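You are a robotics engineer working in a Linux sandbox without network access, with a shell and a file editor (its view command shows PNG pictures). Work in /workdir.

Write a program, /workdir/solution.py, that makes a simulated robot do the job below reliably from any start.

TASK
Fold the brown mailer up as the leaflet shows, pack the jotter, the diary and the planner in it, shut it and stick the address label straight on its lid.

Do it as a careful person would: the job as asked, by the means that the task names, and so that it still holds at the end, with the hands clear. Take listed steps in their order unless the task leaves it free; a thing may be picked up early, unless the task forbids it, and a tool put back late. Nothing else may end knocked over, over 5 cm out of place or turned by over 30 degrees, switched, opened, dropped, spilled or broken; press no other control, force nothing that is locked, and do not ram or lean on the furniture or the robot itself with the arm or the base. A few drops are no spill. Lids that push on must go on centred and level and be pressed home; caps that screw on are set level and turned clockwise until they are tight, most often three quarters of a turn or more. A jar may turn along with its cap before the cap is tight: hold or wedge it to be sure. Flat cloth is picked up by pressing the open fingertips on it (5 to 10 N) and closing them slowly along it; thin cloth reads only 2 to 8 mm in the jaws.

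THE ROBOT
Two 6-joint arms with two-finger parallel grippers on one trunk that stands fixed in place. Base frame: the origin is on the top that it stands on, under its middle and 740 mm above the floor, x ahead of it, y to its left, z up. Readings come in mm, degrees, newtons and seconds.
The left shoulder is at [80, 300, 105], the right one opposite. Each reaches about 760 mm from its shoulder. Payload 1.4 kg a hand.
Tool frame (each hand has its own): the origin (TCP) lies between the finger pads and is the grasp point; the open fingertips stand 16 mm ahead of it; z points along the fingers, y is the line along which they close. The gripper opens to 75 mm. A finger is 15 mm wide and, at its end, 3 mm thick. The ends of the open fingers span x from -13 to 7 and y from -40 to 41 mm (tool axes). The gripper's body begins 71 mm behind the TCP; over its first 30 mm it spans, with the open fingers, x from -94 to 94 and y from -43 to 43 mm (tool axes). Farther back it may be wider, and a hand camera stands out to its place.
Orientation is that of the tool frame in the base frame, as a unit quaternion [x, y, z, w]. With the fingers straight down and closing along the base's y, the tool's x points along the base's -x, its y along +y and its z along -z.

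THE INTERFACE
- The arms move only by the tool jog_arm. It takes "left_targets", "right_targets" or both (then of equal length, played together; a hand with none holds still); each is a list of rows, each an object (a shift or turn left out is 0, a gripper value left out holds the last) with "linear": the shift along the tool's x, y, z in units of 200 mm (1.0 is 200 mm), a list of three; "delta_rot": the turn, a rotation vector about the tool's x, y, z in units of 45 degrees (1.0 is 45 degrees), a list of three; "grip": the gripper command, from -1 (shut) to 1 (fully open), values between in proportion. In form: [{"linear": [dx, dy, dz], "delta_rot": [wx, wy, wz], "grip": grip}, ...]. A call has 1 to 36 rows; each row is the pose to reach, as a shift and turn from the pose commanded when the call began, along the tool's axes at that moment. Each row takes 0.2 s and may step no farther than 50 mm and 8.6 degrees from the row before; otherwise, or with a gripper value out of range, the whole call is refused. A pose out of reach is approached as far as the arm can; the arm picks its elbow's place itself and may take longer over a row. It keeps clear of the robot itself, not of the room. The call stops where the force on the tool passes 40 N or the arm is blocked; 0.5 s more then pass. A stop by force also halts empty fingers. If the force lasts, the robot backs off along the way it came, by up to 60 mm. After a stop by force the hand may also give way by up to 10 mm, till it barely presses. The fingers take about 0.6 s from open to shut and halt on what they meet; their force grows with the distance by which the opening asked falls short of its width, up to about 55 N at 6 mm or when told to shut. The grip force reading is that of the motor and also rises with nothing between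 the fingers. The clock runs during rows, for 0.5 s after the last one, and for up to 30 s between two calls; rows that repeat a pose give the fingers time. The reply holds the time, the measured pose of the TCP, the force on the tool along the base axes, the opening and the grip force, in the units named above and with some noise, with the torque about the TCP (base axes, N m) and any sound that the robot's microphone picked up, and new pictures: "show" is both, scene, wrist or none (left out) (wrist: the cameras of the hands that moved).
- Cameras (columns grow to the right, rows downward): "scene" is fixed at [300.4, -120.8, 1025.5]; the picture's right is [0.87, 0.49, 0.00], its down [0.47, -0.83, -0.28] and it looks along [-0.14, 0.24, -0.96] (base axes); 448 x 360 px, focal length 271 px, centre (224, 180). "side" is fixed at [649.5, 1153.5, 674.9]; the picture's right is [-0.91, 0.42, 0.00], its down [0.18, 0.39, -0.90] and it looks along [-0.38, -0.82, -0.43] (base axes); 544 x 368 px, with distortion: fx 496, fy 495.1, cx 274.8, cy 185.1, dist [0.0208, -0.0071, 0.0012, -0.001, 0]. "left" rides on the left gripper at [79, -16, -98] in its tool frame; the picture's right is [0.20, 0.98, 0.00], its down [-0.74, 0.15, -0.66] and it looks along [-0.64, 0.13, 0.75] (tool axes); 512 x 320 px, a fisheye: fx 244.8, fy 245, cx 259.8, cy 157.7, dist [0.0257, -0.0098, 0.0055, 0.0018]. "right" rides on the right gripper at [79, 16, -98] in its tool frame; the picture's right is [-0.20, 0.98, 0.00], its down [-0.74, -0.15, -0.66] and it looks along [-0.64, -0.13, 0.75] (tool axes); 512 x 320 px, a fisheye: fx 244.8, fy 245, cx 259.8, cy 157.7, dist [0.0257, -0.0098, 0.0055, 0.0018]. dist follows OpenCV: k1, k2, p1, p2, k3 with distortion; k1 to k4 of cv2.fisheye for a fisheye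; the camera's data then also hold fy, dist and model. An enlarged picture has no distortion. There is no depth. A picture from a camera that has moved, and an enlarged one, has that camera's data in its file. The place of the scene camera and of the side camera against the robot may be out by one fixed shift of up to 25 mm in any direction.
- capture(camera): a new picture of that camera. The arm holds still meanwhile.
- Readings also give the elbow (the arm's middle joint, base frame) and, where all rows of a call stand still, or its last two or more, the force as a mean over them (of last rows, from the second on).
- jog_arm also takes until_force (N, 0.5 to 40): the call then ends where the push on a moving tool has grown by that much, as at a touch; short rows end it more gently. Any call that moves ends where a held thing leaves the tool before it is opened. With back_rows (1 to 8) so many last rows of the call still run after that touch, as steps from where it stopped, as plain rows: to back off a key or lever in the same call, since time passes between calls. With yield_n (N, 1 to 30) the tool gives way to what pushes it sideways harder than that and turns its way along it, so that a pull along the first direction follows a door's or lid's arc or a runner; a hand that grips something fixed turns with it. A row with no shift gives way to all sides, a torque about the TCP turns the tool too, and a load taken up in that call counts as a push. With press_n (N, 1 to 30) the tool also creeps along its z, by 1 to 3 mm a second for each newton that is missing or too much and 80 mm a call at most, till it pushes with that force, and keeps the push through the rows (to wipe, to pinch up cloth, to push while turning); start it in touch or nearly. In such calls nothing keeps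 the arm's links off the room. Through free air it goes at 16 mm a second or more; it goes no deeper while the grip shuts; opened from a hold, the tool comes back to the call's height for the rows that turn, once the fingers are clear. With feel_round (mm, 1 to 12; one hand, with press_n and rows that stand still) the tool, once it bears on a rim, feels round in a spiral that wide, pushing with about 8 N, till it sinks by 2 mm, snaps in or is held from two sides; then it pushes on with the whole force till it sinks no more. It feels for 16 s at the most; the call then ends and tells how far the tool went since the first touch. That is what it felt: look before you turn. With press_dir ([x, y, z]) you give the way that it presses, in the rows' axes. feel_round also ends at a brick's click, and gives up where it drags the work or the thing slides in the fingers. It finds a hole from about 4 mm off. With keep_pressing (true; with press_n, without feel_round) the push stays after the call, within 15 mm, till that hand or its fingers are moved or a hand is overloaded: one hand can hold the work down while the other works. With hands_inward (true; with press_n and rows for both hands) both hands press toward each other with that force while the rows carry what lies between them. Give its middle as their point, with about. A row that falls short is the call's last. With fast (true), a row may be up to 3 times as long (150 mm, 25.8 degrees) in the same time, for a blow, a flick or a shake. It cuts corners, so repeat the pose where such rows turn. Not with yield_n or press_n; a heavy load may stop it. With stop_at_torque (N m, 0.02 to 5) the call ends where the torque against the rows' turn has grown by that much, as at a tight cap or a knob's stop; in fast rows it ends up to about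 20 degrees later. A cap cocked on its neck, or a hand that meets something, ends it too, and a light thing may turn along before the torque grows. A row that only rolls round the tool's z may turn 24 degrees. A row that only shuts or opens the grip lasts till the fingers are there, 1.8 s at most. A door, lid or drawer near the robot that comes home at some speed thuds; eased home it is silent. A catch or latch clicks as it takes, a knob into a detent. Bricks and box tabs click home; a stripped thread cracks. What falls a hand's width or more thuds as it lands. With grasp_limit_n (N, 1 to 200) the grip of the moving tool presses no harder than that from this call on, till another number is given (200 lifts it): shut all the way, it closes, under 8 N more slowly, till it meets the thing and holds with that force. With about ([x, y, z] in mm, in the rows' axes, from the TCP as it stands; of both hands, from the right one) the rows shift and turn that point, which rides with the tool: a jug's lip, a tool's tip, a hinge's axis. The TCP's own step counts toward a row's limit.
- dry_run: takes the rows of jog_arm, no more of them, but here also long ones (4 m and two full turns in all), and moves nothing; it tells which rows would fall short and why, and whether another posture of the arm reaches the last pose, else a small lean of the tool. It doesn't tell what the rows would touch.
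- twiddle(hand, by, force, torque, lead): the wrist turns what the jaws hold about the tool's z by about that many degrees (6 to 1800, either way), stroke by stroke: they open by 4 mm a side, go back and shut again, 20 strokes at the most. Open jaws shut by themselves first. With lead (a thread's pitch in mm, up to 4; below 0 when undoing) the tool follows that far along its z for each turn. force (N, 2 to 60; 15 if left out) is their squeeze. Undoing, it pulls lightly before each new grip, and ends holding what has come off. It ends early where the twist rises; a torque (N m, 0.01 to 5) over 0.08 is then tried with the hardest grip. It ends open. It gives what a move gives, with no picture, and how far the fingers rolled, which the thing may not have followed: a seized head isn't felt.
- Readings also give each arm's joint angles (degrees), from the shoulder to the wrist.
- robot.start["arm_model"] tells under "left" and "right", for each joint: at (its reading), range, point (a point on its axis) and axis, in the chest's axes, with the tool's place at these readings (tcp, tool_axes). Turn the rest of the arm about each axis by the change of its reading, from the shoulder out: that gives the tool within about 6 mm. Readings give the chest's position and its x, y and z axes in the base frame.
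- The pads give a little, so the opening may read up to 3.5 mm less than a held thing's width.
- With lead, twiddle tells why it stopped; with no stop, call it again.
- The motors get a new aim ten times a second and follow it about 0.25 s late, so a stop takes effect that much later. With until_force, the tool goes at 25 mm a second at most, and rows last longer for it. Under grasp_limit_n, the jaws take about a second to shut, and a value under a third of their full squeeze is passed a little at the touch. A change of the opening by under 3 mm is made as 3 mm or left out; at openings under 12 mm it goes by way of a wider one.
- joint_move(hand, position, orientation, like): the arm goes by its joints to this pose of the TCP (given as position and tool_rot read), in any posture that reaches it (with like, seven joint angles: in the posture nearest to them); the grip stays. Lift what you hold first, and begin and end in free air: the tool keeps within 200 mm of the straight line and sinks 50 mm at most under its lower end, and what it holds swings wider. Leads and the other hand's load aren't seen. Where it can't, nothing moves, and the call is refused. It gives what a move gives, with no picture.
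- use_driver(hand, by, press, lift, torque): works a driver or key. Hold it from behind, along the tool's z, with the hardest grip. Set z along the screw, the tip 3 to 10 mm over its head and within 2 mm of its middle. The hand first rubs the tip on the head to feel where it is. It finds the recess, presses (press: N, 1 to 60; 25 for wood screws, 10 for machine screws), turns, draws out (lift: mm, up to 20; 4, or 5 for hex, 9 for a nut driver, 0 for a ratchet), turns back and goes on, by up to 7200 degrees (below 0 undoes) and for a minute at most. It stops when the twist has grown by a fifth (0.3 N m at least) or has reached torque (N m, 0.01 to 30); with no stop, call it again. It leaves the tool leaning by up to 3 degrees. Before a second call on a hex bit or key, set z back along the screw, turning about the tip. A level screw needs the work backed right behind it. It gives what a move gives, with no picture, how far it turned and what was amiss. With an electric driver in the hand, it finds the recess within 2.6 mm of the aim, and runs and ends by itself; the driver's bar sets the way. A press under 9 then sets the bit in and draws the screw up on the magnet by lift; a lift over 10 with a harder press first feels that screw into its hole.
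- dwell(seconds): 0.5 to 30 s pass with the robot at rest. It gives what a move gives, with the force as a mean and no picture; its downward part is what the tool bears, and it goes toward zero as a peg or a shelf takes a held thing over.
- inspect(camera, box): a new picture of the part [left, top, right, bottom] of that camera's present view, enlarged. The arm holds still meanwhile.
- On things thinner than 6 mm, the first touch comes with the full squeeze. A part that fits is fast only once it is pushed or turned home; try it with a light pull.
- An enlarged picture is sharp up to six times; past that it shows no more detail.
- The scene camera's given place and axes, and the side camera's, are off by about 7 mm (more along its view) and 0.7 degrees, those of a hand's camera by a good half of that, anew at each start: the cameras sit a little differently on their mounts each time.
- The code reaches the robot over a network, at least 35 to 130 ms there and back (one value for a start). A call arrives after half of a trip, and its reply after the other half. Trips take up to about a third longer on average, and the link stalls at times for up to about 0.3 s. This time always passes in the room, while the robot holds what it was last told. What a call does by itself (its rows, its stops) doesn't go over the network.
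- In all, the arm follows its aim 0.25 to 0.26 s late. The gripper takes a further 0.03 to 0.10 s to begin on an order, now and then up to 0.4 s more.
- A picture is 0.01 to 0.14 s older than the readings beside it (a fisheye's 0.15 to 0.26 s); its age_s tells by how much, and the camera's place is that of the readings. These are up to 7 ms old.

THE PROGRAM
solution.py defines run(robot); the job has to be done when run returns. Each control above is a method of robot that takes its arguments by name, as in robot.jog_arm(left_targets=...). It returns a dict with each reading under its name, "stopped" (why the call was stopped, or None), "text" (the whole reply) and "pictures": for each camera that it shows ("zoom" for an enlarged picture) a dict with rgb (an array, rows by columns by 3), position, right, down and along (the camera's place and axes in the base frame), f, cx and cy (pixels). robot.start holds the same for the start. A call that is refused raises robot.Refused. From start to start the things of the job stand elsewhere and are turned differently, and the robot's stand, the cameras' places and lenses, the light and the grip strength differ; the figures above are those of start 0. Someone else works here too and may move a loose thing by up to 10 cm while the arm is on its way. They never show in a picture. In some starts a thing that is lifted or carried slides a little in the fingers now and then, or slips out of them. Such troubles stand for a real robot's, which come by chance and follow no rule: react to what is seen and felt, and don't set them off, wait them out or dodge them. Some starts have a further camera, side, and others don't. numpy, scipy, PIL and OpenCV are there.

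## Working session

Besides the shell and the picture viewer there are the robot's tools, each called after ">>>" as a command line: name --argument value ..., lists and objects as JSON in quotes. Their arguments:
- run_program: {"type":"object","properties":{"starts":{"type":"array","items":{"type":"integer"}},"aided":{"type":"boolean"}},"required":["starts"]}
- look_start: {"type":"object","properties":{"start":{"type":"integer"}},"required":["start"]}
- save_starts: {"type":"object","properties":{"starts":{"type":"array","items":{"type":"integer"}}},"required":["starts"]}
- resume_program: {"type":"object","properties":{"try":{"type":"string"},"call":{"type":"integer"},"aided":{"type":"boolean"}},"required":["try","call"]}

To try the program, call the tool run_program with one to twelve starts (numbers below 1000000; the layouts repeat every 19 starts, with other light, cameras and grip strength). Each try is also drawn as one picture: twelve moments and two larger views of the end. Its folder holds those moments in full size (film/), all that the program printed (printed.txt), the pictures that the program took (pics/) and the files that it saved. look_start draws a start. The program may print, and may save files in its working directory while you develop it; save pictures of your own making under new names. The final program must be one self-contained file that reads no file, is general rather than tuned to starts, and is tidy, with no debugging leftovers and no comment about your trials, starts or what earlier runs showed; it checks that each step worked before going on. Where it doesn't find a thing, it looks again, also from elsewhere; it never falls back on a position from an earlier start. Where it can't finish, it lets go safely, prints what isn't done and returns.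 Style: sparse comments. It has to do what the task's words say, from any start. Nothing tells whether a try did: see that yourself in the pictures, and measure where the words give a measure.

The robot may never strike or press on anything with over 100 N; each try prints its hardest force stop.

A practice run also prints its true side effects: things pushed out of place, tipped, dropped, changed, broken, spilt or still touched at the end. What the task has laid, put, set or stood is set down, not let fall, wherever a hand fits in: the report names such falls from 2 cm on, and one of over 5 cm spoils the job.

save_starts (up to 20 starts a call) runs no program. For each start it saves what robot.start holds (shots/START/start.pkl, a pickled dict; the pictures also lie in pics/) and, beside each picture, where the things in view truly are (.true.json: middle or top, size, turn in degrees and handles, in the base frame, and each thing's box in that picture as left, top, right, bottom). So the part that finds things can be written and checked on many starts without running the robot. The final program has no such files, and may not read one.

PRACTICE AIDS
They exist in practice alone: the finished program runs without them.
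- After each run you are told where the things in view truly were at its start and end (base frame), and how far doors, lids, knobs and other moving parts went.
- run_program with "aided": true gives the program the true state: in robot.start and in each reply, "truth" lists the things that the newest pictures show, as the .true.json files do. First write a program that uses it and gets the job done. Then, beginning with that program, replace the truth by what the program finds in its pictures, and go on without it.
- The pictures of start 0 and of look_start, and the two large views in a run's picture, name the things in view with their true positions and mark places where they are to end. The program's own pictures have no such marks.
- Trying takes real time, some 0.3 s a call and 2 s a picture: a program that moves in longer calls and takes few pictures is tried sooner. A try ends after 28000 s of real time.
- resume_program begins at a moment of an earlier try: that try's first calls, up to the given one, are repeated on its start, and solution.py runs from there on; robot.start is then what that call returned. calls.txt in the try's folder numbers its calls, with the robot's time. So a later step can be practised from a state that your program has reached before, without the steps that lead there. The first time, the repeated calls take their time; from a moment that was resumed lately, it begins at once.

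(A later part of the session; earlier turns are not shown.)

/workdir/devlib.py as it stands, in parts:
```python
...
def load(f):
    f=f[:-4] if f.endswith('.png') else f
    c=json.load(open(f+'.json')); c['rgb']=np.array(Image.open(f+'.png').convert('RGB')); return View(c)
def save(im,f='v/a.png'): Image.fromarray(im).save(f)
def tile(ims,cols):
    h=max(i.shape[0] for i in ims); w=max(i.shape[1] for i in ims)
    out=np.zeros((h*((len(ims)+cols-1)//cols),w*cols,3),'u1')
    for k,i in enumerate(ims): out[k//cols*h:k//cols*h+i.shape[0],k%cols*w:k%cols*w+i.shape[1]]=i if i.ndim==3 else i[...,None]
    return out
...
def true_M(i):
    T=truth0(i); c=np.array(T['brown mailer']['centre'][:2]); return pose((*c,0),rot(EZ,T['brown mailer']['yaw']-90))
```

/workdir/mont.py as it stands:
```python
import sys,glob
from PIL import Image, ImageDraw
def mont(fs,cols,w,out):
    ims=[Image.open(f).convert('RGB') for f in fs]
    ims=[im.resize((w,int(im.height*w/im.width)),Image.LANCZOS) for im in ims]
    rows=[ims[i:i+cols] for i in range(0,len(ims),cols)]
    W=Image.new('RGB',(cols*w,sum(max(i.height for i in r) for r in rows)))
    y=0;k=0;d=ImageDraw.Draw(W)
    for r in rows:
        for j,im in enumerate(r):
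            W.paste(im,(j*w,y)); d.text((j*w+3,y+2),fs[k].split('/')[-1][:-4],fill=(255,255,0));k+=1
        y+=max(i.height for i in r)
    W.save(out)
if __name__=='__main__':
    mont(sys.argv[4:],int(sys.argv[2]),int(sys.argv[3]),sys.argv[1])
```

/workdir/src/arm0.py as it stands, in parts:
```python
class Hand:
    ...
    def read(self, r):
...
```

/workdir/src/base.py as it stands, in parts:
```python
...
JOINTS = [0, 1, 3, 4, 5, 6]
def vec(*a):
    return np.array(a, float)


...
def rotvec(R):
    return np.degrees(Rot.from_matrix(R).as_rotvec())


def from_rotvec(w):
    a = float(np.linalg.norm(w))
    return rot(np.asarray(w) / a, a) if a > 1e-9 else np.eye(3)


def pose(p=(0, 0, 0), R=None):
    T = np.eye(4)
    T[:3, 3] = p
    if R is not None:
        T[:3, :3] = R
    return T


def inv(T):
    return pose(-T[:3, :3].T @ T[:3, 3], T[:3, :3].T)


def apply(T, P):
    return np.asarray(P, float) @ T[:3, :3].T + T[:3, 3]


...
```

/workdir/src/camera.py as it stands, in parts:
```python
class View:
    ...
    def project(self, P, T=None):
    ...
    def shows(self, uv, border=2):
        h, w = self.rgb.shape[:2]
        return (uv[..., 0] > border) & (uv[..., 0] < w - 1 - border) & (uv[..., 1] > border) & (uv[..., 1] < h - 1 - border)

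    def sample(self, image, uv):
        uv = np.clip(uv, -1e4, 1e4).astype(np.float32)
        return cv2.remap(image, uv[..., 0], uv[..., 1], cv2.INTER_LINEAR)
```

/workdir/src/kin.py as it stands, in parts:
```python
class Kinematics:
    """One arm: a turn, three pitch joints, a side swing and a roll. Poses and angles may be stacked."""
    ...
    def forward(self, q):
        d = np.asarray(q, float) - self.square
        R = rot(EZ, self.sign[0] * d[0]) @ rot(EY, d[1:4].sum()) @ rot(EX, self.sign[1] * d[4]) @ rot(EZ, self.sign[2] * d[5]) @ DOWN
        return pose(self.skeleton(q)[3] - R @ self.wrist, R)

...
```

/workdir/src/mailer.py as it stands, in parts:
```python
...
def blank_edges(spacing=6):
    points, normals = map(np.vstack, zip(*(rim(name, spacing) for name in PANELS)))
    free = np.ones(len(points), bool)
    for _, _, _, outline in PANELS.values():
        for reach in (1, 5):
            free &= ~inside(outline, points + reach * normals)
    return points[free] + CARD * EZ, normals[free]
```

```bash
cd /workdir; cat exp/roll_lib.py exp/e5.py exp/e7.py exp/e8.py exp/e9.py exp/e10.py; cat design.py srch.py devlib.py
```

```text
def ear_pose(end, s, a, R, r=38, h=33):
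    name = end + ' ear' + '+-'[s < 0]
    x = (59 + h) * (1 if end == 'front' else -1)
    T = panel_poses(np.eye(4), {end: 90, name: a})[name]
    return tip(apply(T, (x, s * (95 + r), -4)), R, (-2, 0, 16))


def side_axes(s, lean, camera, pitch=0):
    """Fingers pointing inward, the jaws in the plane of the roll; camera toward the front (1) or back (-1)."""
    return rot(EX, -s * lean) @ rot(EY, pitch) @ aim(-EZ, x=camera * EX)


def roll_pose(s, inner, lean, w, camera, x, pitch=0):
    """inner: (u, z) of the inner finger's tip."""
    R = side_axes(s, lean, camera, pitch)
    k = -s * np.sign(R[1, 1])
    return tip((x, s * (98 + inner[0]), inner[1]), R, (-2, k * w / 2, 16))


def roll_path(phi, rho=42):
    c, n = math.cos(math.radians(phi)), math.sin(math.radians(phi))
    crease = vec(-6.5 * min(1, phi / 180), 66.8)
    I = crease + rho * vec(-n, c) + 1.5 * vec(c, n)
    O = vec(1.5, np.interp(phi, (45, 90, 135, 180), (45, 42, 33, 66.8 - rho)))
    d = I - O
    return I, math.degrees(math.atan2(d[1], -d[0])), float(np.linalg.norm(d))
def main(rig, L, R, say):
    M = pose((257, 202, 0), rot(EZ, 4))
    m = lambda x, y, z: apply(M, (x, y, z))
    G0 = pose((112, -72, 1.5), aim(rot(EZ, 116) @ EX, y=EZ))
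    G = lambda a: M @ hinge(vec(59, 0, 1.5), -EY, a) @ G0
    def shot():
        rig.zoom('scene', m(40, 0, 35), 200)
    P = G(20) @ pose((-35, 0, -10))
    R.travel(shift(P, (0, 0, 70)))
    R.go(P, G(20), step=10, hold=1)
    shot()
    rig.zoom('side', m(80, 0, 35), 200)
    R.grip(0, hold=3)
    shot()
    rig.call('capture', camera='right')
    a0 = 20
    for a in (45, 70, 95, 120):
        R.go(*[G(b) for b in range(a0 + 5, a + 1, 5)], hold=2)
        shot()
        a0 = a
    R.grip(75, hold=2)
    shot()
    rig.call('dwell', seconds=10)
    shot()
    rig.zoom('side', m(80, 0, 35), 200)
def ear_pose(end, s, a, R, r=38, h=33):
    name = end + ' ear' + '+-'[s < 0]
    x = (59 + h) * (1 if end == 'front' else -1)
    T = panel_poses(np.eye(4), {end: 90, name: a})[name]
    return tip(apply(T, (x, s * (95 + r), -4)), R, (-2, 0, 16))


def side_axes(s, lean, camera, pitch=0):
    """Fingers pointing inward, the jaws in the plane of the roll; camera toward the front (1) or back (-1)."""
    return rot(EX, -s * lean) @ rot(EY, pitch) @ aim(-EZ, x=camera * EX)


def roll_pose(s, inner, lean, w, camera, x, pitch=0):
    """inner: (u, z) of the inner finger's tip."""
    R = side_axes(s, lean, camera, pitch)
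    k = -s * np.sign(R[1, 1])
    return tip((x, s * (98 + inner[0]), inner[1]), R, (-2, k * w / 2, 16))


def roll_path(phi, rho=42):
    c, n = math.cos(math.radians(phi)), math.sin(math.radians(phi))
    crease = vec(-6.5 * min(1, phi / 180), 66.8)
    I = crease + rho * vec(-n, c) + 1.5 * vec(c, n)
    O = vec(1.5, np.interp(phi, (45, 90, 135, 180), (45, 42, 33, 66.8 - rho)))
    d = I - O
    return I, math.degrees(math.atan2(d[1], -d[0])), float(np.linalg.norm(d))


def main(rig, L, R, say):
    S = State(rig, pose((233, 194, 0), rot(EZ, 7)))
    S.sense()
    M = S.M
    L.cmd = shift(L.T, (0, 0, -4))
    F = (-2, 0, 16)
    def shot(F=F):
        S.sense(half=150, at=(20, -100, 40))
        say('tip', apply(inv(S.M), apply(R.T, F)))
    ear = lambda a: M @ ear_pose('front', -1, a, toward(90, 35, 0))
    R.grip(0)
    R.travel(shift(ear(-25), (0, 0, 60)))
    R.go(ear(-25))
    R.go(*[ear(a) for a in range(-10, 91, 10)], hold=1)
    shot()
    R.go(*[ear(a) for a in range(100, 141, 10)], hold=1)
    shot()
    rig.call('dwell', seconds=5)
    R.go(*[ear(a) for a in range(130, 39, -15)], hold=1)
    R.go(shift(R.cmd, (0, -30, 70)))
    shot()
    M = S.M
    held = L.cmd
    L.go(M @ hinge(vec(0, 236, 0), -EX, 8) @ inv(M) @ held, step=8, hold=1)
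    shot()
    rig.zoom('side', apply(M, (0, -100, 30)), 200)
    P = lambda I, l, w: M @ roll_pose(-1, I, l, w, -1, -5)
    R.travel(P((175, 90), 62, 0))
    R.go(P((170, 24), 62, 0), P((105, 20), 62, 0), step=15)
    shot()
    L.go(held, step=8, hold=1)
    shot()
    R.go(*[P((105 * math.cos(math.radians(a)), 105 * math.sin(math.radians(a))), 60 - a / 10, 0) for a in range(15, 96, 8)], hold=1)
    shot()
    rig.zoom('side', apply(M, (0, -100, 50)), 150)
def ear_pose(end, s, a, R, r=38, h=33):
    name = end + ' ear' + '+-'[s < 0]
    x = (59 + h) * (1 if end == 'front' else -1)
    T = panel_poses(np.eye(4), {end: 90, name: a})[name]
    return tip(apply(T, (x, s * (95 + r), -4)), R, (-2, 0, 16))


def side_axes(s, lean, camera, pitch=0):
    """Fingers pointing inward, the jaws in the plane of the roll; camera toward the front (1) or back (-1)."""
    return rot(EX, -s * lean) @ rot(EY, pitch) @ aim(-EZ, x=camera * EX)


def roll_pose(s, inner, lean, w, camera, x, pitch=0):
    """inner: (u, z) of the inner finger's tip."""
    R = side_axes(s, lean, camera, pitch)
    k = -s * np.sign(R[1, 1])
    return tip((x, s * (98 + inner[0]), inner[1]), R, (-2, k * w / 2, 16))


def roll_path(phi, rho=42):
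    c, n = math.cos(math.radians(phi)), math.sin(math.radians(phi))
    crease = vec(-6.5 * min(1, phi / 180), 66.8)
    I = crease + rho * vec(-n, c) + 1.5 * vec(c, n)
    O = vec(1.5, np.interp(phi, (45, 90, 135, 180), (45, 42, 33, 66.8 - rho)))
    d = I - O
    return I, math.degrees(math.atan2(d[1], -d[0])), float(np.linalg.norm(d))


def main(rig, L, R, say):
    S = State(rig, pose((232, 195, 0), rot(EZ, 6)))
    S.sense()
    M = S.M
    L.cmd = shift(L.T, (0, 0, -4))
    P = lambda I, l, w: M @ roll_pose(-1, I, l, w, -1, -5)
    def shot():
        S.sense(half=150, at=(20, -100, 40))
        rig.zoom('side', apply(M, (0, -100, 50)), 130)
        say('tips', [apply(inv(S.M), apply(R.T, (-2, k * R.opening / 2, 16))).round() for k in (1, -1)])
    ws = [10, 20, 30, 40, 50, 58, 58]
    R.play([P((-9, 104), 50 + w / 8, w) for w in ws], ws)
    def roll(a, b):
        steps = [roll_path(p) for p in range(a, b + 1, 5)]
        steps += steps[-1:] * 2
        R.play([P(I, min(l, 58), w) for I, l, w in steps], [w for I, l, w in steps])
    roll(20, 70)
    shot()
    roll(75, 120)
    shot()
    roll(125, 160)
    shot()
    roll(165, 180)
    shot()
    R.grip(0, hold=3)
    shot()
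    R.grip(40, hold=3)
    R.go(shift(R.cmd, (0, 0, 80)))
    shot()
    L.grip(40, hold=3)
    L.go(shift(L.cmd, (0, 0, 60)))
    shot()
    rig.call('capture', camera='right')
def main(rig, L, R, say):
    S = State(rig, pose((233, 194, 0), rot(EZ, 7)))
    S.sense()
    L.cmd = shift(L.T, (0, 0, 3))
    hold = inv(S.M) @ L.cmd
    M = pose((325, 168, 0), rot(EZ, -2))
    L.go(M @ hold, step=15, hold=1)
    B = M @ hinge(vec(0, 236, 0), -EX, 20)
    L.go(B @ hinge(vec(59, 0, 0), EY, 10) @ hold, step=8, hold=1)
    S.sense(half=330)
    G0 = pose((-99, -133, 1.5), aim(rot(EZ, 64) @ EX, x=EX))
    B = S.at('back ear-')
    say('ear', B[:3, 3], rotvec(B[:3, :3]), R.solve(B @ G0))
    P = B @ G0 @ pose((0, 0, -35))
    R.grip(40)
    R.travel(shift(P, (0, 0, 80)))
    R.go(P, hold=1)
    rig.call('capture', camera='right')
    R.go(B @ G0, step=10, hold=1)
    rig.call('capture', camera='right')
    R.grip(0, hold=2)
    if R.opening < 1:
        return
    L.grip(60, hold=2)
    L.go(L.cmd @ pose((0, 0, -45)))
    L.travel(down(330, 400, 140))
    S.sense(half=330)
    def G(t, k=1):
        Bx = shift(M, (-45 * min(1, t / 70), 0, 0)) @ hinge(vec(59, 0, 0), EY, k * np.interp(t, (0, 90), (38, 23)))
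        return panel_poses(Bx, {'back': t})['back'] @ G0
    R.go(G(0), step=8, hold=1)
    a0 = 0
    for a in (40, 80, 115, 142):
        R.go(*[G(b) for b in np.linspace(a0, a, 8)[1:]], hold=1)
        S.sense(half=260)
        rig.zoom('side', apply(M, (-30, 0, 70)), 260)
        a0 = a
    rig.call('dwell', seconds=15)
    R.go(*[G(b) for b in np.linspace(142, 85, 10)[1:]], hold=1)
    S.sense()
    R.go(G(85, .75), hold=1)
    R.grip(50, hold=2)
    S.sense(half=260)
    R.go(R.cmd @ pose((0, 0, -50)))
    S.sense(half=260)
def ear_pose(end, s, a, R, r=38, h=33):
    name = end + ' ear' + '+-'[s < 0]
    x = (59 + h) * (1 if end == 'front' else -1)
    T = panel_poses(np.eye(4), {end: 90, name: a})[name]
    return tip(apply(T, (x, s * (95 + r), -4)), R, (-2, 0, 16))


def side_axes(s, lean, camera, pitch=0):
    """Fingers pointing inward, the jaws in the plane of the roll; camera toward the front (1) or back (-1)."""
    return rot(EX, -s * lean) @ rot(EY, pitch) @ aim(-EZ, x=camera * EX)


def roll_pose(s, inner, lean, w, camera, x, pitch=0):
    """inner: (u, z) of the inner finger's tip."""
    R = side_axes(s, lean, camera, pitch)
    k = -s * np.sign(R[1, 1])
    return tip((x, s * (98 + inner[0]), inner[1]), R, (-2, k * w / 2, 16))


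def roll_path(phi, rho=42):
    c, n = math.cos(math.radians(phi)), math.sin(math.radians(phi))
    crease = vec(-6.5 * min(1, phi / 180), 66.8)
    I = crease + rho * vec(-n, c) + 1.5 * vec(c, n)
    O = vec(1.5, np.interp(phi, (45, 90, 135, 180), (45, 42, 33, 66.8 - rho)))
    d = I - O
    return I, math.degrees(math.atan2(d[1], -d[0])), float(np.linalg.norm(d))


def main(rig, L, R, say):
    S = State(rig, pose((302, 171, 0), rot(EZ, -5)))
    S.folds = {'front': 78, 'back': 73, 'lid': -37}
    S.sense(half=150, at=(60, 0, 30))
    M = S.flat()
    R.go(shift(R.cmd, (0, -40, 60)), grip=-1)
    G0 = pose((102, 50, 1.5), aim(rot(EZ, 195) @ EX, y=-EZ))
    H = lambda a: panel_poses(M, {'front': a})['front'] @ G0
    say(S.folds, L.solve(H(88)), L.solve(shift(H(88), (0, 0, 60))))
    L.travel(shift(H(88), (8, 0, 70)))
    L.go(shift(H(88), (8, 0, 0)), step=15)
    L.grip(0, hold=2)
    L.go(shift(H(88), (0, 0, -2)), hold=1)
    S.sense(half=150, at=(0, -100, 30))
    for end in ('front', 'back'):
        M = S.flat()
        name = end + ' ear-'
        x = 92 if end == 'front' else -92
        ear = lambda a: tip(apply(S.at(name, **{name: a}), (x, -133, -4)), M[:3, :3] @ toward(90, 35, 0), (-2, 0, 16))
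        R.travel(ear(-25) @ pose((0, 0, -70)))
        R.go(ear(-25))
        R.go(*[ear(a) for a in range(-10, 141, 10)], hold=1)
        rig.call('dwell', seconds=5)
        R.go(*[ear(a) for a in range(130, 39, -15)], hold=1)
        R.go(R.cmd @ pose((0, 0, -70)))
        S.sense(half=150, at=(0, -100, 30))
    M = S.flat()
    held = L.cmd
    L.go(M @ hinge(vec(0, 236, 0), -EX, 9) @ inv(M) @ held, step=8, hold=1)
    S.sense(half=150, at=(0, -100, 30))
    P = lambda I, l, w: M @ roll_pose(-1, I, l, w, -1, -5)
    R.travel(P((175, 100), 62, 0))
    R.go(P((165, 32), 62, 0), P((105, 26), 62, 0), step=15)
    L.go(held, step=8, hold=1)
    R.go(*[P((105 * math.cos(math.radians(a)), 105 * math.sin(math.radians(a))), 60 - a / 10, 0) for a in range(15, 96, 8)], hold=1)
    def shot():
        S.sense(half=130, at=(-20, -100, 40))
        rig.zoom('side', apply(M, (0, -100, 50)), 130)
    shot()
    ws = [10, 20, 30, 40, 50, 58, 58]
    R.play([P((-9, 104), 50 + w / 8, w) for w in ws], ws)
    def roll(a, b):
        steps = [roll_path(p) for p in range(a, b + 1, 5)]
        steps += steps[-1:] * 2
        R.play([P(I, min(l, 58), w) for I, l, w in steps], [w for I, l, w in steps])
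    roll(20, 120)
    shot()
    roll(125, 180)
    shot()
    say(R.grip(0, hold=3)['text'][:600])
    shot()
    R.grip(40, hold=3)
    R.go(shift(R.cmd, (0, -30, 70)))
    L.grip(40, hold=3)
    L.go(shift(L.cmd, (0, 0, 60)))
    shot()
exec(open('/workdir/devlib.py').read()); exec(open('/workdir/src/clear.py').read())
np.set_printoptions(precision=1,suppress=True,linewidth=200)
KIN={s[0]:Kinematics(ARM_MODEL[s],vec(0,0,105)) for s in ('left','right')}
SIDE={'l':'left','r':'right'}
NF=2*len(FINGER)
def toward(az,lean,roll=0): return rot(EZ,az)@rot(EY,-lean)@DOWN@rot(EZ,roll)
def tip(p,R,at=(-2,0,16)): return pose(np.asarray(p,float)-R@np.asarray(at,float),R)
def shift(T,d): return pose(T[:3,3]+d,T[:3,:3])
def Mpose(x,y,yaw): return pose((x,y,0),rot(EZ,yaw))
def balls(h,T,w):
    q,m=KIN[h].inverse(T)
    return np.vstack([moved(T,hand_balls(SIDE[h],w)),arm_balls(KIN[h],q)]),q,m
def check(h,T,w,M,folds,touch=(),edge=1000,other=None,show=True,tag=''):
    b,q,m=balls(h,T,w)
    P=mailer_prisms(M,folds); P['table']=box(pose((edge-1000,0,0)),1000,1000,-40,0); P['pole']=post((0,0),18,1500)
    out={}
    for n,p in P.items():
        d=p.distance(b if n!='table' else b[:-18])
        if n in touch: d=d[NF:]
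        out[n]=(d.min(),int(d.argmin())+(NF if n in touch else 0))
    if other is not None: out['other']=(ball_gap(b,balls(*other)[0]),-1)
    nb=len(hand_balls('left',0))
    def part(i): return '' if i<0 else 'fing' if i<NF else 'body' if i<NF+56 else 'motor' if i<NF+60 else 'cam' if i<nb else 'arm'
    near=sorted(out.items(),key=lambda kv:kv[1][0])[:3]
    if show: print(tag,f'm={m:.0f}',np.round(q).astype(int),' '.join(f'{n}:{d:.0f}({part(i)})' for n,(d,i) in near if d<25))
    return m,near[0][1][0]
def draw(M,folds,hands,views=((200,30),(90,5),(0,89)),size=520,span=620,edge=350):
    ims=[]
    for az,el in views:
        a=-rot(EZ,az)@rot(EY,-el)@EX; r=unit(np.cross(a,EZ)); d=np.cross(a,r); c=M[:3,3]+(0,0,80); k=size/span
        pr=lambda P:(np.stack([(P-c)@r,(P-c)@d],-1)*k+size/2)
        im=np.full((size,size,3),235,'u1'); items=[]
        cv2.polylines(im,[pr(np.array([(edge,-600,0),(edge,600,0),(-100,600,0),(-100,-600,0)])).astype('i4')],True,(0,0,0))
        for n,T in panel_poses(M,folds).items():
            P=apply(T,[(*p,1.5) for p in PANELS[n][3]]); items.append((P.mean(0)@a,'p',P,abs(T[:3,2]@unit((.3,.5,.8)))))
        for h,T,w in hands:
            for b in balls(h,T,w)[0]: items.append((b[:3]@a,'b',b,h))
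        for _,t,P,x in sorted(items,key=lambda i:-i[0]):
            if t=='p':
                cv2.fillPoly(im,[pr(P).astype('i4')],tuple(int(v*(.6+.4*x)) for v in (220,170,110))); cv2.polylines(im,[pr(P).astype('i4')],True,(60,40,0))
            else:
                u=tuple(pr(P[:3]).astype(int).tolist()); col=(90,110,200) if x=='l' else (200,90,90)
                cv2.circle(im,u,max(1,int(P[3]*k)),col,-1 if P[3]<35 else 1); cv2.circle(im,u,max(1,int(P[3]*k)),(40,40,40),1) if P[3]>10 else 0
        ims.append(im)
    return ims
exec(open('/workdir/design.py').read())
HB={(h,w):hand_balls(SIDE[h],w) for h in 'lr' for w in (0,20,40,60,75)}
POSTS=[post((0,0),40,1500),post((0,0),58,25)]
FEET={'l':post((60,300),48,110),'r':post((60,-300),48,110)}
def world_gap(h,Ts,w=0,edge=350,table=True):
    """IK margin and clearance of hand+arm from table, pole and feet"""
    Ts=np.asarray(Ts); q,m=KIN[h].inverse(Ts)
    b=moved(Ts,HB[h,w]); a=arm_balls(KIN[h],q)
    g=[p.distance(x).min() for p in POSTS for x in (b,a)]+[f.distance(b).min() for f in FEET.values()]
    if table: g+=[box(pose((edge-1000,0,0)),1000,1000,-40,0).distance(b[:,NF:]).min()]
    return m.min(),min(g),q
def card_points(M,folds,names=None):
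    P=panel_poses(M,folds)
    return np.vstack([apply(P[n],rim(n,15)[0]+(0,0,1.5)) for n in (names or P)])
def card_gap(M,folds):
    p=card_points(M,folds); p=np.c_[p,np.full(len(p),1.5)]
    return min(o.distance(p).min() for o in POSTS+list(FEET.values()))
def hand_card(h,T,w,M,folds,touch=()):
    b=moved(T,HB[h,w]); out={}
    for n,p in mailer_prisms(M,folds).items(): out[n]=p.distance(b[NF:] if n in touch else b).min()
    n=min(out,key=out.get); return out[n],n
import json,pickle,glob,sys,os
from PIL import Image
for _f in ('base','kin','model','mailer','camera'): exec(open(f'/workdir/src/{_f}.py').read())
def load(f):
    f=f[:-4] if f.endswith('.png') else f
    c=json.load(open(f+'.json')); c['rgb']=np.array(Image.open(f+'.png').convert('RGB')); return View(c)
def save(im,f='v/a.png'): Image.fromarray(im).save(f)
def tile(ims,cols):
    h=max(i.shape[0] for i in ims); w=max(i.shape[1] for i in ims)
    out=np.zeros((h*((len(ims)+cols-1)//cols),w*cols,3),'u1')
    for k,i in enumerate(ims): out[k//cols*h:k//cols*h+i.shape[0],k%cols*w:k%cols*w+i.shape[1]]=i if i.ndim==3 else i[...,None]
    return out
def truth0(i):
    T={}
    for f in glob.glob(f'/workdir/shots/{i}/pics/*.true.json'):
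        for t in json.load(open(f))['things']: T.setdefault(t['name'],t)
    return T
def true_M(i):
    T=truth0(i); c=np.array(T['brown mailer']['centre'][:2]); return pose((*c,0),rot(EZ,T['brown mailer']['yaw']-90))
```

View /workdir/start0/pics/000_side.png

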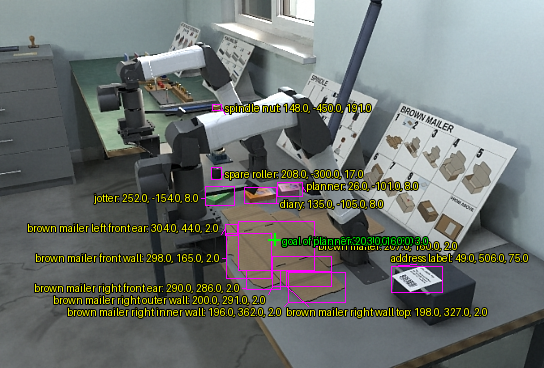

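View /workdir/start0/pics/000_scene.png

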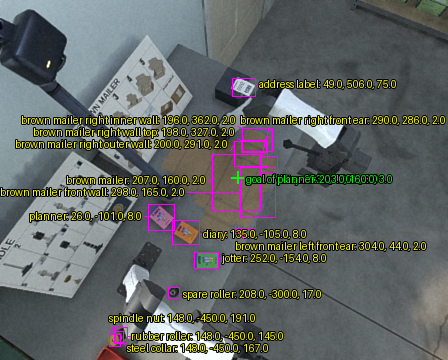

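```bash
cd /workdir; python3 mont.py v/a.png 5 360 $(for i in $(seq 100 118); do echo shots/$i/pics/000_scene.png; done); ls shots/100/pics runs/004_start1/pics | head -80
```

```text
runs/004_start1/pics:
000_left.json
000_left.png
000_right.json
000_right.png
000_scene.json
000_scene.png
000_side.json
000_side.png
002_zoom.json
002_zoom.png
003_zoom.json
003_zoom.png
004_zoom.json
004_zoom.png
005_zoom.json
005_zoom.png
006_zoom.json
006_zoom.png
007_zoom.json
007_zoom.png
008_zoom.json
008_zoom.png
010_right.json
010_right.png
015_left.json
015_left.png
018_left.json
018_left.png
022_left.json
022_left.png
025_left.json
025_left.png
028_left.json
028_left.png
032_left.json
032_left.png
035_zoom.json
035_zoom.png
036_zoom.json
036_zoom.png
038_zoom.json
038_zoom.png
039_zoom.json
039_zoom.png
043_zoom.json
043_zoom.png
044_zoom.json
044_zoom.png
046_zoom.json
046_zoom.png
047_zoom.json
047_zoom.png
051_zoom.json
051_zoom.png
052_zoom.json
052_zoom.png
054_zoom.json
054_zoom.png
055_zoom.json
055_zoom.png

shots/100/pics:
000_left.json
000_left.png
000_left.true.json
000_right.json
000_right.png
000_right.true.json
000_scene.json
000_scene.png
000_scene.true.json
000_side.json
000_side.png
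000_side.true.json
```

View /workdir/v/a.png

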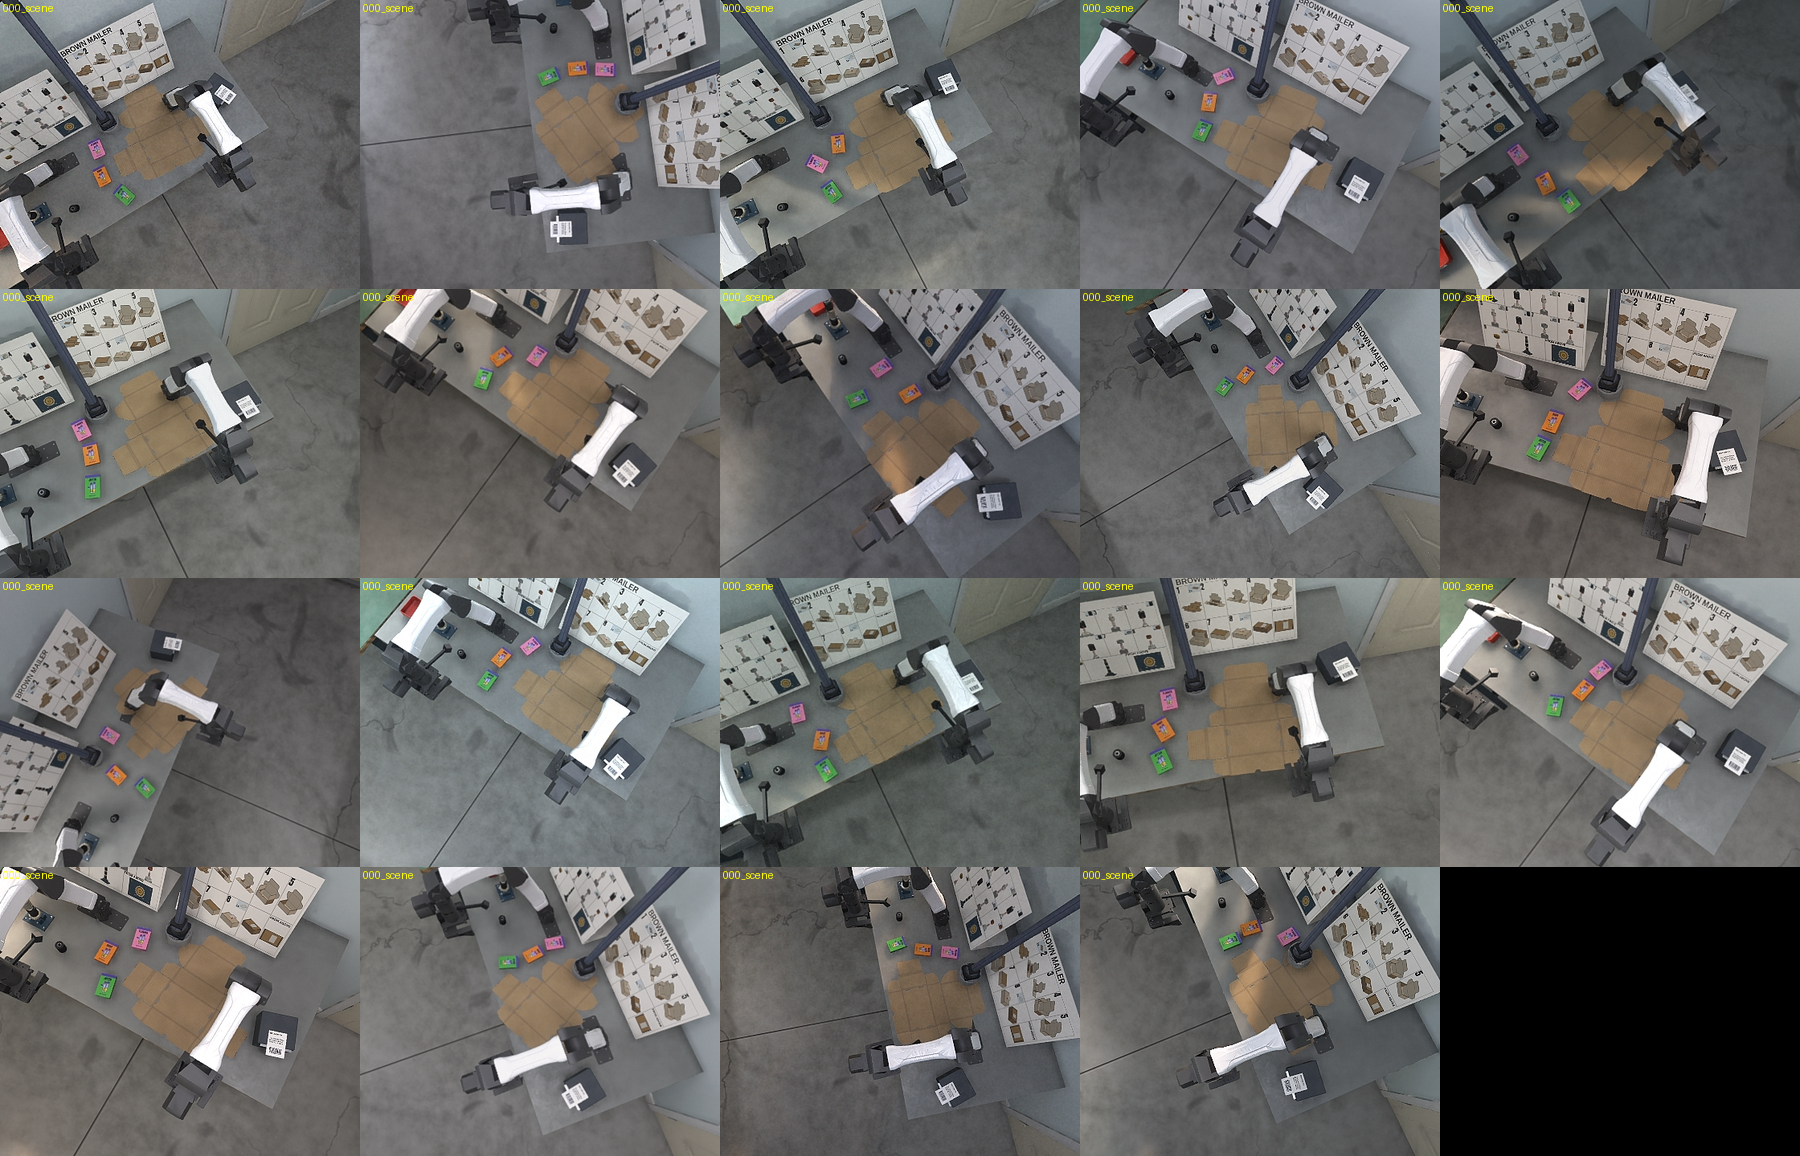

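```bash
cd /workdir; cat > t_cal.py <<'E'
exec(open('devlib.py').read())
np.set_printoptions(precision=1,suppress=True,linewidth=200)
def brown(rgb):
    f=cv2.GaussianBlur(rgb.astype('f4'),(0,0),0.8)+8
    return np.log(f[...,0]/f[...,2])
def measure(v,img,P,N,T,reach):
    uv=v.project(P,T); n=v.project(P+N,T)-uv; n/=np.linalg.norm(n,axis=1)[:,None]
    t=np.arange(-reach-3,reach+3.01,.5)
    prof=v.sample(img,uv[:,None]+t[None,:,None]*n[:,None])
    g=prof[:,:-8]-prof[:,8:]; t=t[4:-4]
    k=g.argmax(1); best=g.max(1)
    w=np.maximum(g-0.6*best[:,None],0)*(abs(t[None]-t[k][:,None])<3)
    d=(w*t).sum(1)/(w.sum(1)+1e-9)
    ok=v.shows(uv,4)&(best>0.2)
    return uv+d[:,None]*n,n,ok
def fitcam(v,M):
    P,N=blank_edges(5); P=apply(M,P-(0,0,1.5)); N=N@M[:3,:3].T
    img=brown(v.rgb); p=np.zeros(6)
    mk=lambda p:pose(v.T[:3,3]+p[:3],from_rotvec(p[3:])@v.T[:3,:3])
    for reach in (25,15,8,4,3):
        z,n,ok=measure(v,img,P,N,mk(p),reach)
        r=least_squares(lambda p:np.r_[((v.project(P[ok],mk(p))-z[ok])*n[ok]).sum(1),p*.01],p,loss='cauchy',f_scale=reach/5); p=r.x
    im=v.rgb.copy()
    for (a,b),o in zip(v.project(P,mk(p)),ok): cv2.circle(im,(int(a),int(b)),1,(0,255,0) if o else (255,0,0),-1)
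    return p,mk(p),ok.sum(),np.median(abs(r.fun)),im
if __name__=='__main__':
    log=pickle.load(open('runs/004_start1/log.pkl','rb'))
    M=true_M(1); ims=[]
    for k in (0,15,18,22,25,28,32):
        v=load(f'runs/004_start1/pics/{k:03d}_left'); r=log[k][2]
        T=pose(r['left_position'],Rot.from_quat(r['left_tool_rot']).as_matrix())
        p,C,n,e,im=fitcam(v,M); ims.append(im)
        Tt=C@inv(v.T)@T
        print(k,np.array(r['left_joint angles'])[JOINTS].round(),'cam',p,'tcp err',Tt[:3,3]-T[:3,3],'tool rot',T[:3,:3].T@p[3:],n,round(e,2))
    save(tile(ims,3))
E
python3 t_cal.py
```

```text
0 [ 0. 25. 73. 82. 90.  0.] cam [-26.1   5.3 -11.4   2.6  -6.4  -6.3] tcp err [-14.    0.1  -1.1] tool rot [-2.5 -6.5  6.3] 64 0.08
15 [42.  9. 91. 80. 90.  2.] cam [ 6.3  1.5 -2.9  3.6 -0.2 -6.4] tcp err [-3.1  7.4 -8.5] tool rot [-2.9  2.1  6.4] 137 0.16
18 [ 53.  -9. 106.  73.  89.  -7.] cam [ 9.3  2.5 -3.1  3.4 -1.7 -6.4] tcp err [ 8.   6.7 -4.9] tool rot [-2.   2.1  6.8] 156 0.14
22 [ 41.   4.  98.  79.  90. -79.] cam [15.   2.8 -2.   3.5 -2.7 -5.8] tcp err [14.4 -8.1  2.8] tool rot [-0.6  4.3  5.8] 164 0.14
25 [ 42.  -7. 117.  70.  90. -78.] cam [ 11.1 -15.4   5.7   4.4  -1.8  -6.3] tcp err [11.3  2.6  0.8] tool rot [0.6 4.7 6.3] 201 0.17
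28 [ 18.   3. 101.  76.  90.  63.] cam [ 12.2 -13.2   5.3   4.3  -1.8  -6.2] tcp err [ 6.3 -9.1  0.1] tool rot [-1.8 -4.3  6.2] 174 0.12Traceback (most recent call last):
  File "/workdir/t_cal.py", line 31, in <module>
    T=pose(r['left_position'],Rot.from_quat(r['left_tool_rot']).as_matrix())
           ~^^^^^^^^^^^^^^^^^
KeyError: 'left_position'
```

View /workdir/v/a.png

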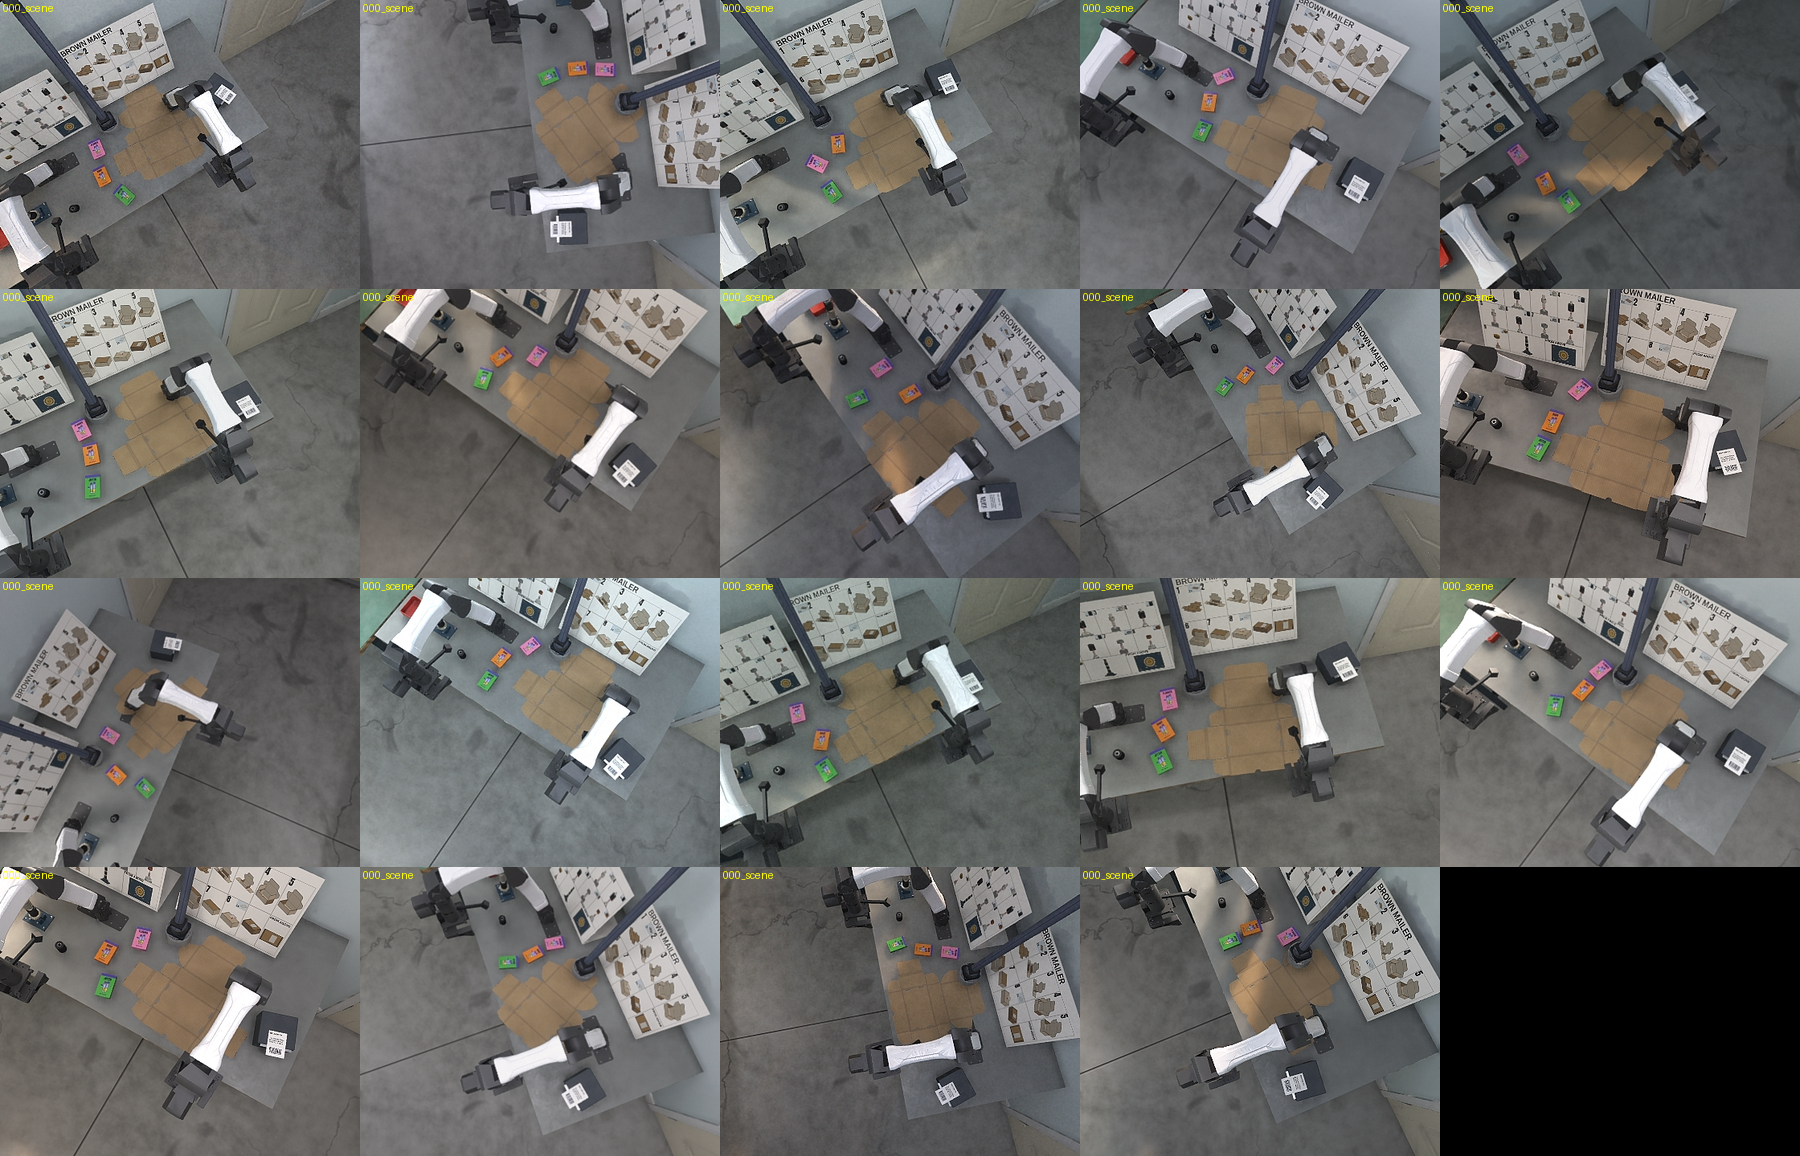

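```bash
cd /workdir; python3 - <<'E'
import pickle,json
log=pickle.load(open('runs/004_start1/log.pkl','rb'))
for i,(n,kw,r) in enumerate(log[:36]): print(i,n,r.get('left_position'),list((r.get('pictures') or {})),list(r)[:4] if n=='capture' else '')
print(open('runs/004_start1/pics/015_left.json').read())
E
head -20 runs/004_start1/calls.txt
```

```text
0 start [399.1, 299.2, 131.7] ['scene', 'right', 'left', 'side'] 
1 joint_move [250.1, 620.4, 189.9] [] 
2 inspect None ['zoom'] 
3 inspect None ['zoom'] 
4 inspect None ['zoom'] 
5 inspect None ['zoom'] 
6 inspect None ['zoom'] 
7 inspect None ['zoom'] 
8 inspect None ['zoom'] 
9 joint_move [250.1, 620.3, 189.9] [] 
10 capture None ['right'] ['stopped', 'text', 'taken', 'truth']
11 joint_move [250.2, 620.2, 189.9] [] 
12 joint_move [330.4, 199.5, 139.8] [] 
13 dwell [330.2, 199.6, 139.8] [] 
14 capture None ['left'] ['stopped', 'text', 'taken', 'truth']
15 joint_move [260.8, 119.4, 139.4] [] 
16 dwell [260.3, 119.3, 139.3] [] 
17 capture None ['left'] ['stopped', 'text', 'taken', 'truth']
18 joint_move [199.8, 120.0, 149.9] [] 
19 dwell [199.5, 119.8, 149.9] [] 
20 capture None ['left'] ['stopped', 'text', 'taken', 'truth']
21 joint_move [300.7, 150.2, 140.2] [] 
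22 dwell [300.6, 150.2, 140.3] [] 
23 capture None ['left'] ['stopped', 'text', 'taken', 'truth']
24 joint_move [260.1, 180.0, 100.5] [] 
25 dwell [259.7, 180.3, 100.4] [] 
26 capture None ['left'] ['stopped', 'text', 'taken', 'truth']
27 joint_move [300.3, 179.7, 130.2] [] 
28 dwell [300.4, 179.6, 130.2] [] 
29 capture None ['left'] ['stopped', 'text', 'taken', 'truth']
30 joint_move [550.3, 400.2, 258.4] [] 
31 jog_arm [550.1, 400.3, 259.3] [] 
32 inspect None ['zoom'] 
33 inspect None ['zoom'] 
34 jog_arm [550.4, 400.5, 259.9] [] 
35 inspect None ['zoom'] 
{"position": [251.0, 210.6, 238.1], "right": [0.1396, 0.9902, -0.0], "down": [0.7466, -0.1052, 0.657], "along": [0.6506, -0.0917, -0.7539], "f": 244.8, "cx": 259.8, "cy": 157.7, "fy": 245.0, "dist": [0.0257, -0.0098, 0.0055, 0.0018], "model": "fisheye", "age_s": 0.168}
1 1.4 s joint_move
2 1.5 s inspect
3 1.5 s inspect
4 1.6 s inspect
5 1.6 s inspect
6 1.7 s inspect
7 1.7 s inspect
8 1.8 s inspect
9 3.0 s joint_move
10 3.0 s capture
11 4.3 s joint_move
12 5.9 s joint_move
13 7.0 s dwell
14 7.0 s capture
15 8.0 s joint_move
16 9.1 s dwell
17 9.1 s capture
18 10.0 s joint_move
19 11.2 s dwell
20 11.3 s capture
```

```bash
cd /workdir; cat > t_cal2.py <<'E'
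exec(open('t_cal.py').read().split("if __name__")[0])
log=pickle.load(open('runs/004_start1/log.pkl','rb'))
M=true_M(1); ims=[]; D=[]
K=Kinematics(log[0][2]['arm_model']['left'],vec(0,0,105))
for k in (14,17,20,23,26,29):
    f=glob.glob(f'runs/004_start1/pics/0{k+1}_left.png')+glob.glob(f'runs/004_start1/pics/0{k+2}_left.png')+glob.glob(f'runs/004_start1/pics/0{k+3}_left.png')
    v=load(f[0]); r=log[k-1][2]
    T=pose(r['left_position'],Rot.from_quat(r['left_tool_rot']).as_matrix())
    p,C,n,e,im=fitcam(v,M); ims.append(im)
    X=inv(T)@v.T; Tt=C@inv(X); q=np.array(r['left_joint angles'])[JOINTS]
    print(k,q.round(),'X',X[:3,3],'cam',p,'tcp err',Tt[:3,3]-T[:3,3],'tool rot',T[:3,:3].T@p[3:],n,round(e,2),'fk',K.forward(q)[:3,3]-T[:3,3])
    D.append((q,T,X,C))
def res(p):
    out=[]
    for q,T,X,C in D:
        Cm=K.forward(q+p[:6])@inv(K.forward(q))@T@X@pose(p[6:9],from_rotvec(p[9:12]))
        out+=[Cm[:3,3]-C[:3,3],3*rotvec(Cm[:3,:3]@C[:3,:3].T)]
    return np.concatenate(out+[p[:6]/4,p[6:9]/3,p[9:]/.4])
r=least_squares(res,np.zeros(12)+.01); print(r.x); print(r.fun[:-12].reshape(-1,6))
save(tile(ims,3))
E
python3 t_cal2.py
```

```text
14 [20. 13. 86. 80. 90.  1.] X [ 78.3 -16.3 -98.3] cam [ 6.3  1.5 -2.9  3.6 -0.2 -6.4] tcp err [ 5.3 -1.  -3.3] tool rot [-3.5  1.   6.4] 137 0.16 fk [ 0.4 -0.1  0.1]
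17 [42.  9. 91. 80. 90.  2.] X [ 78.1 -16.3 -98.3] cam [ 9.3  2.5 -3.1  3.4 -1.7 -6.4] tcp err [ 7.9  0.6 -3.4] tool rot [-3.7  0.9  6.4] 156 0.14 fk [-0.1  0.2 -0. ]
20 [ 53.  -9. 106.  73.  89.  -7.] X [ 78.4 -16.3 -98.4] cam [15.   2.8 -2.   3.5 -2.7 -5.8] tcp err [11.5  1.9 -3.6] tool rot [-3.   1.6  6.4] 164 0.14 fk [-0.   0.3  0.1]
23 [ 41.   4.  98.  79.  90. -79.] X [ 78.5 -15.6 -98.3] cam [ 11.1 -15.4   5.7   4.4  -1.8  -6.3] tcp err [ 6.4 -4.6 -0.6] tool rot [0.6 4.7 6.3] 201 0.17 fk [ 0.4 -0.4  0. ]
26 [ 42.  -7. 117.  70.  90. -78.] X [ 78.8 -15.5 -98.1] cam [ 12.2 -13.2   5.3   4.3  -1.8  -6.2] tcp err [ 7.7 -2.5 -0.8] tool rot [0.6 4.6 6.2] 174 0.12 fk [ 0.1  0.  -0.1]
29 [ 18.   3. 101.  76.  90.  63.] X [ 78.6 -16.8 -98. ] cam [ -6.7   1.4 -10.8   3.6  -0.8  -6.2] tcp err [ 1.9  2.2 -5.8] tool rot [-2.  -3.1  6.2] 131 0.16 fk [-0.2 -0.1  0.1]
[ 2.1  1.5 -0.4 -0.3  4.1 -4.1  0.5  1.6 -0.2  0.3 -0.4 -0.3]
[[ 0.5  2.7 -1.1  0.4  0.   0.2]
 [-1.1 -0.4 -0.5  0.   0.3  0.2]
 [-3.8 -2.6  1.4 -0.1 -0.2  0.4]
 [ 1.   0.  -0.5 -0.6  0.1  0.1]
 [ 0.5 -0.4  1.1 -0.5 -0.1 -0.3]
 [-0.4  1.6 -0.5  0.   0.3 -0.5]]
```

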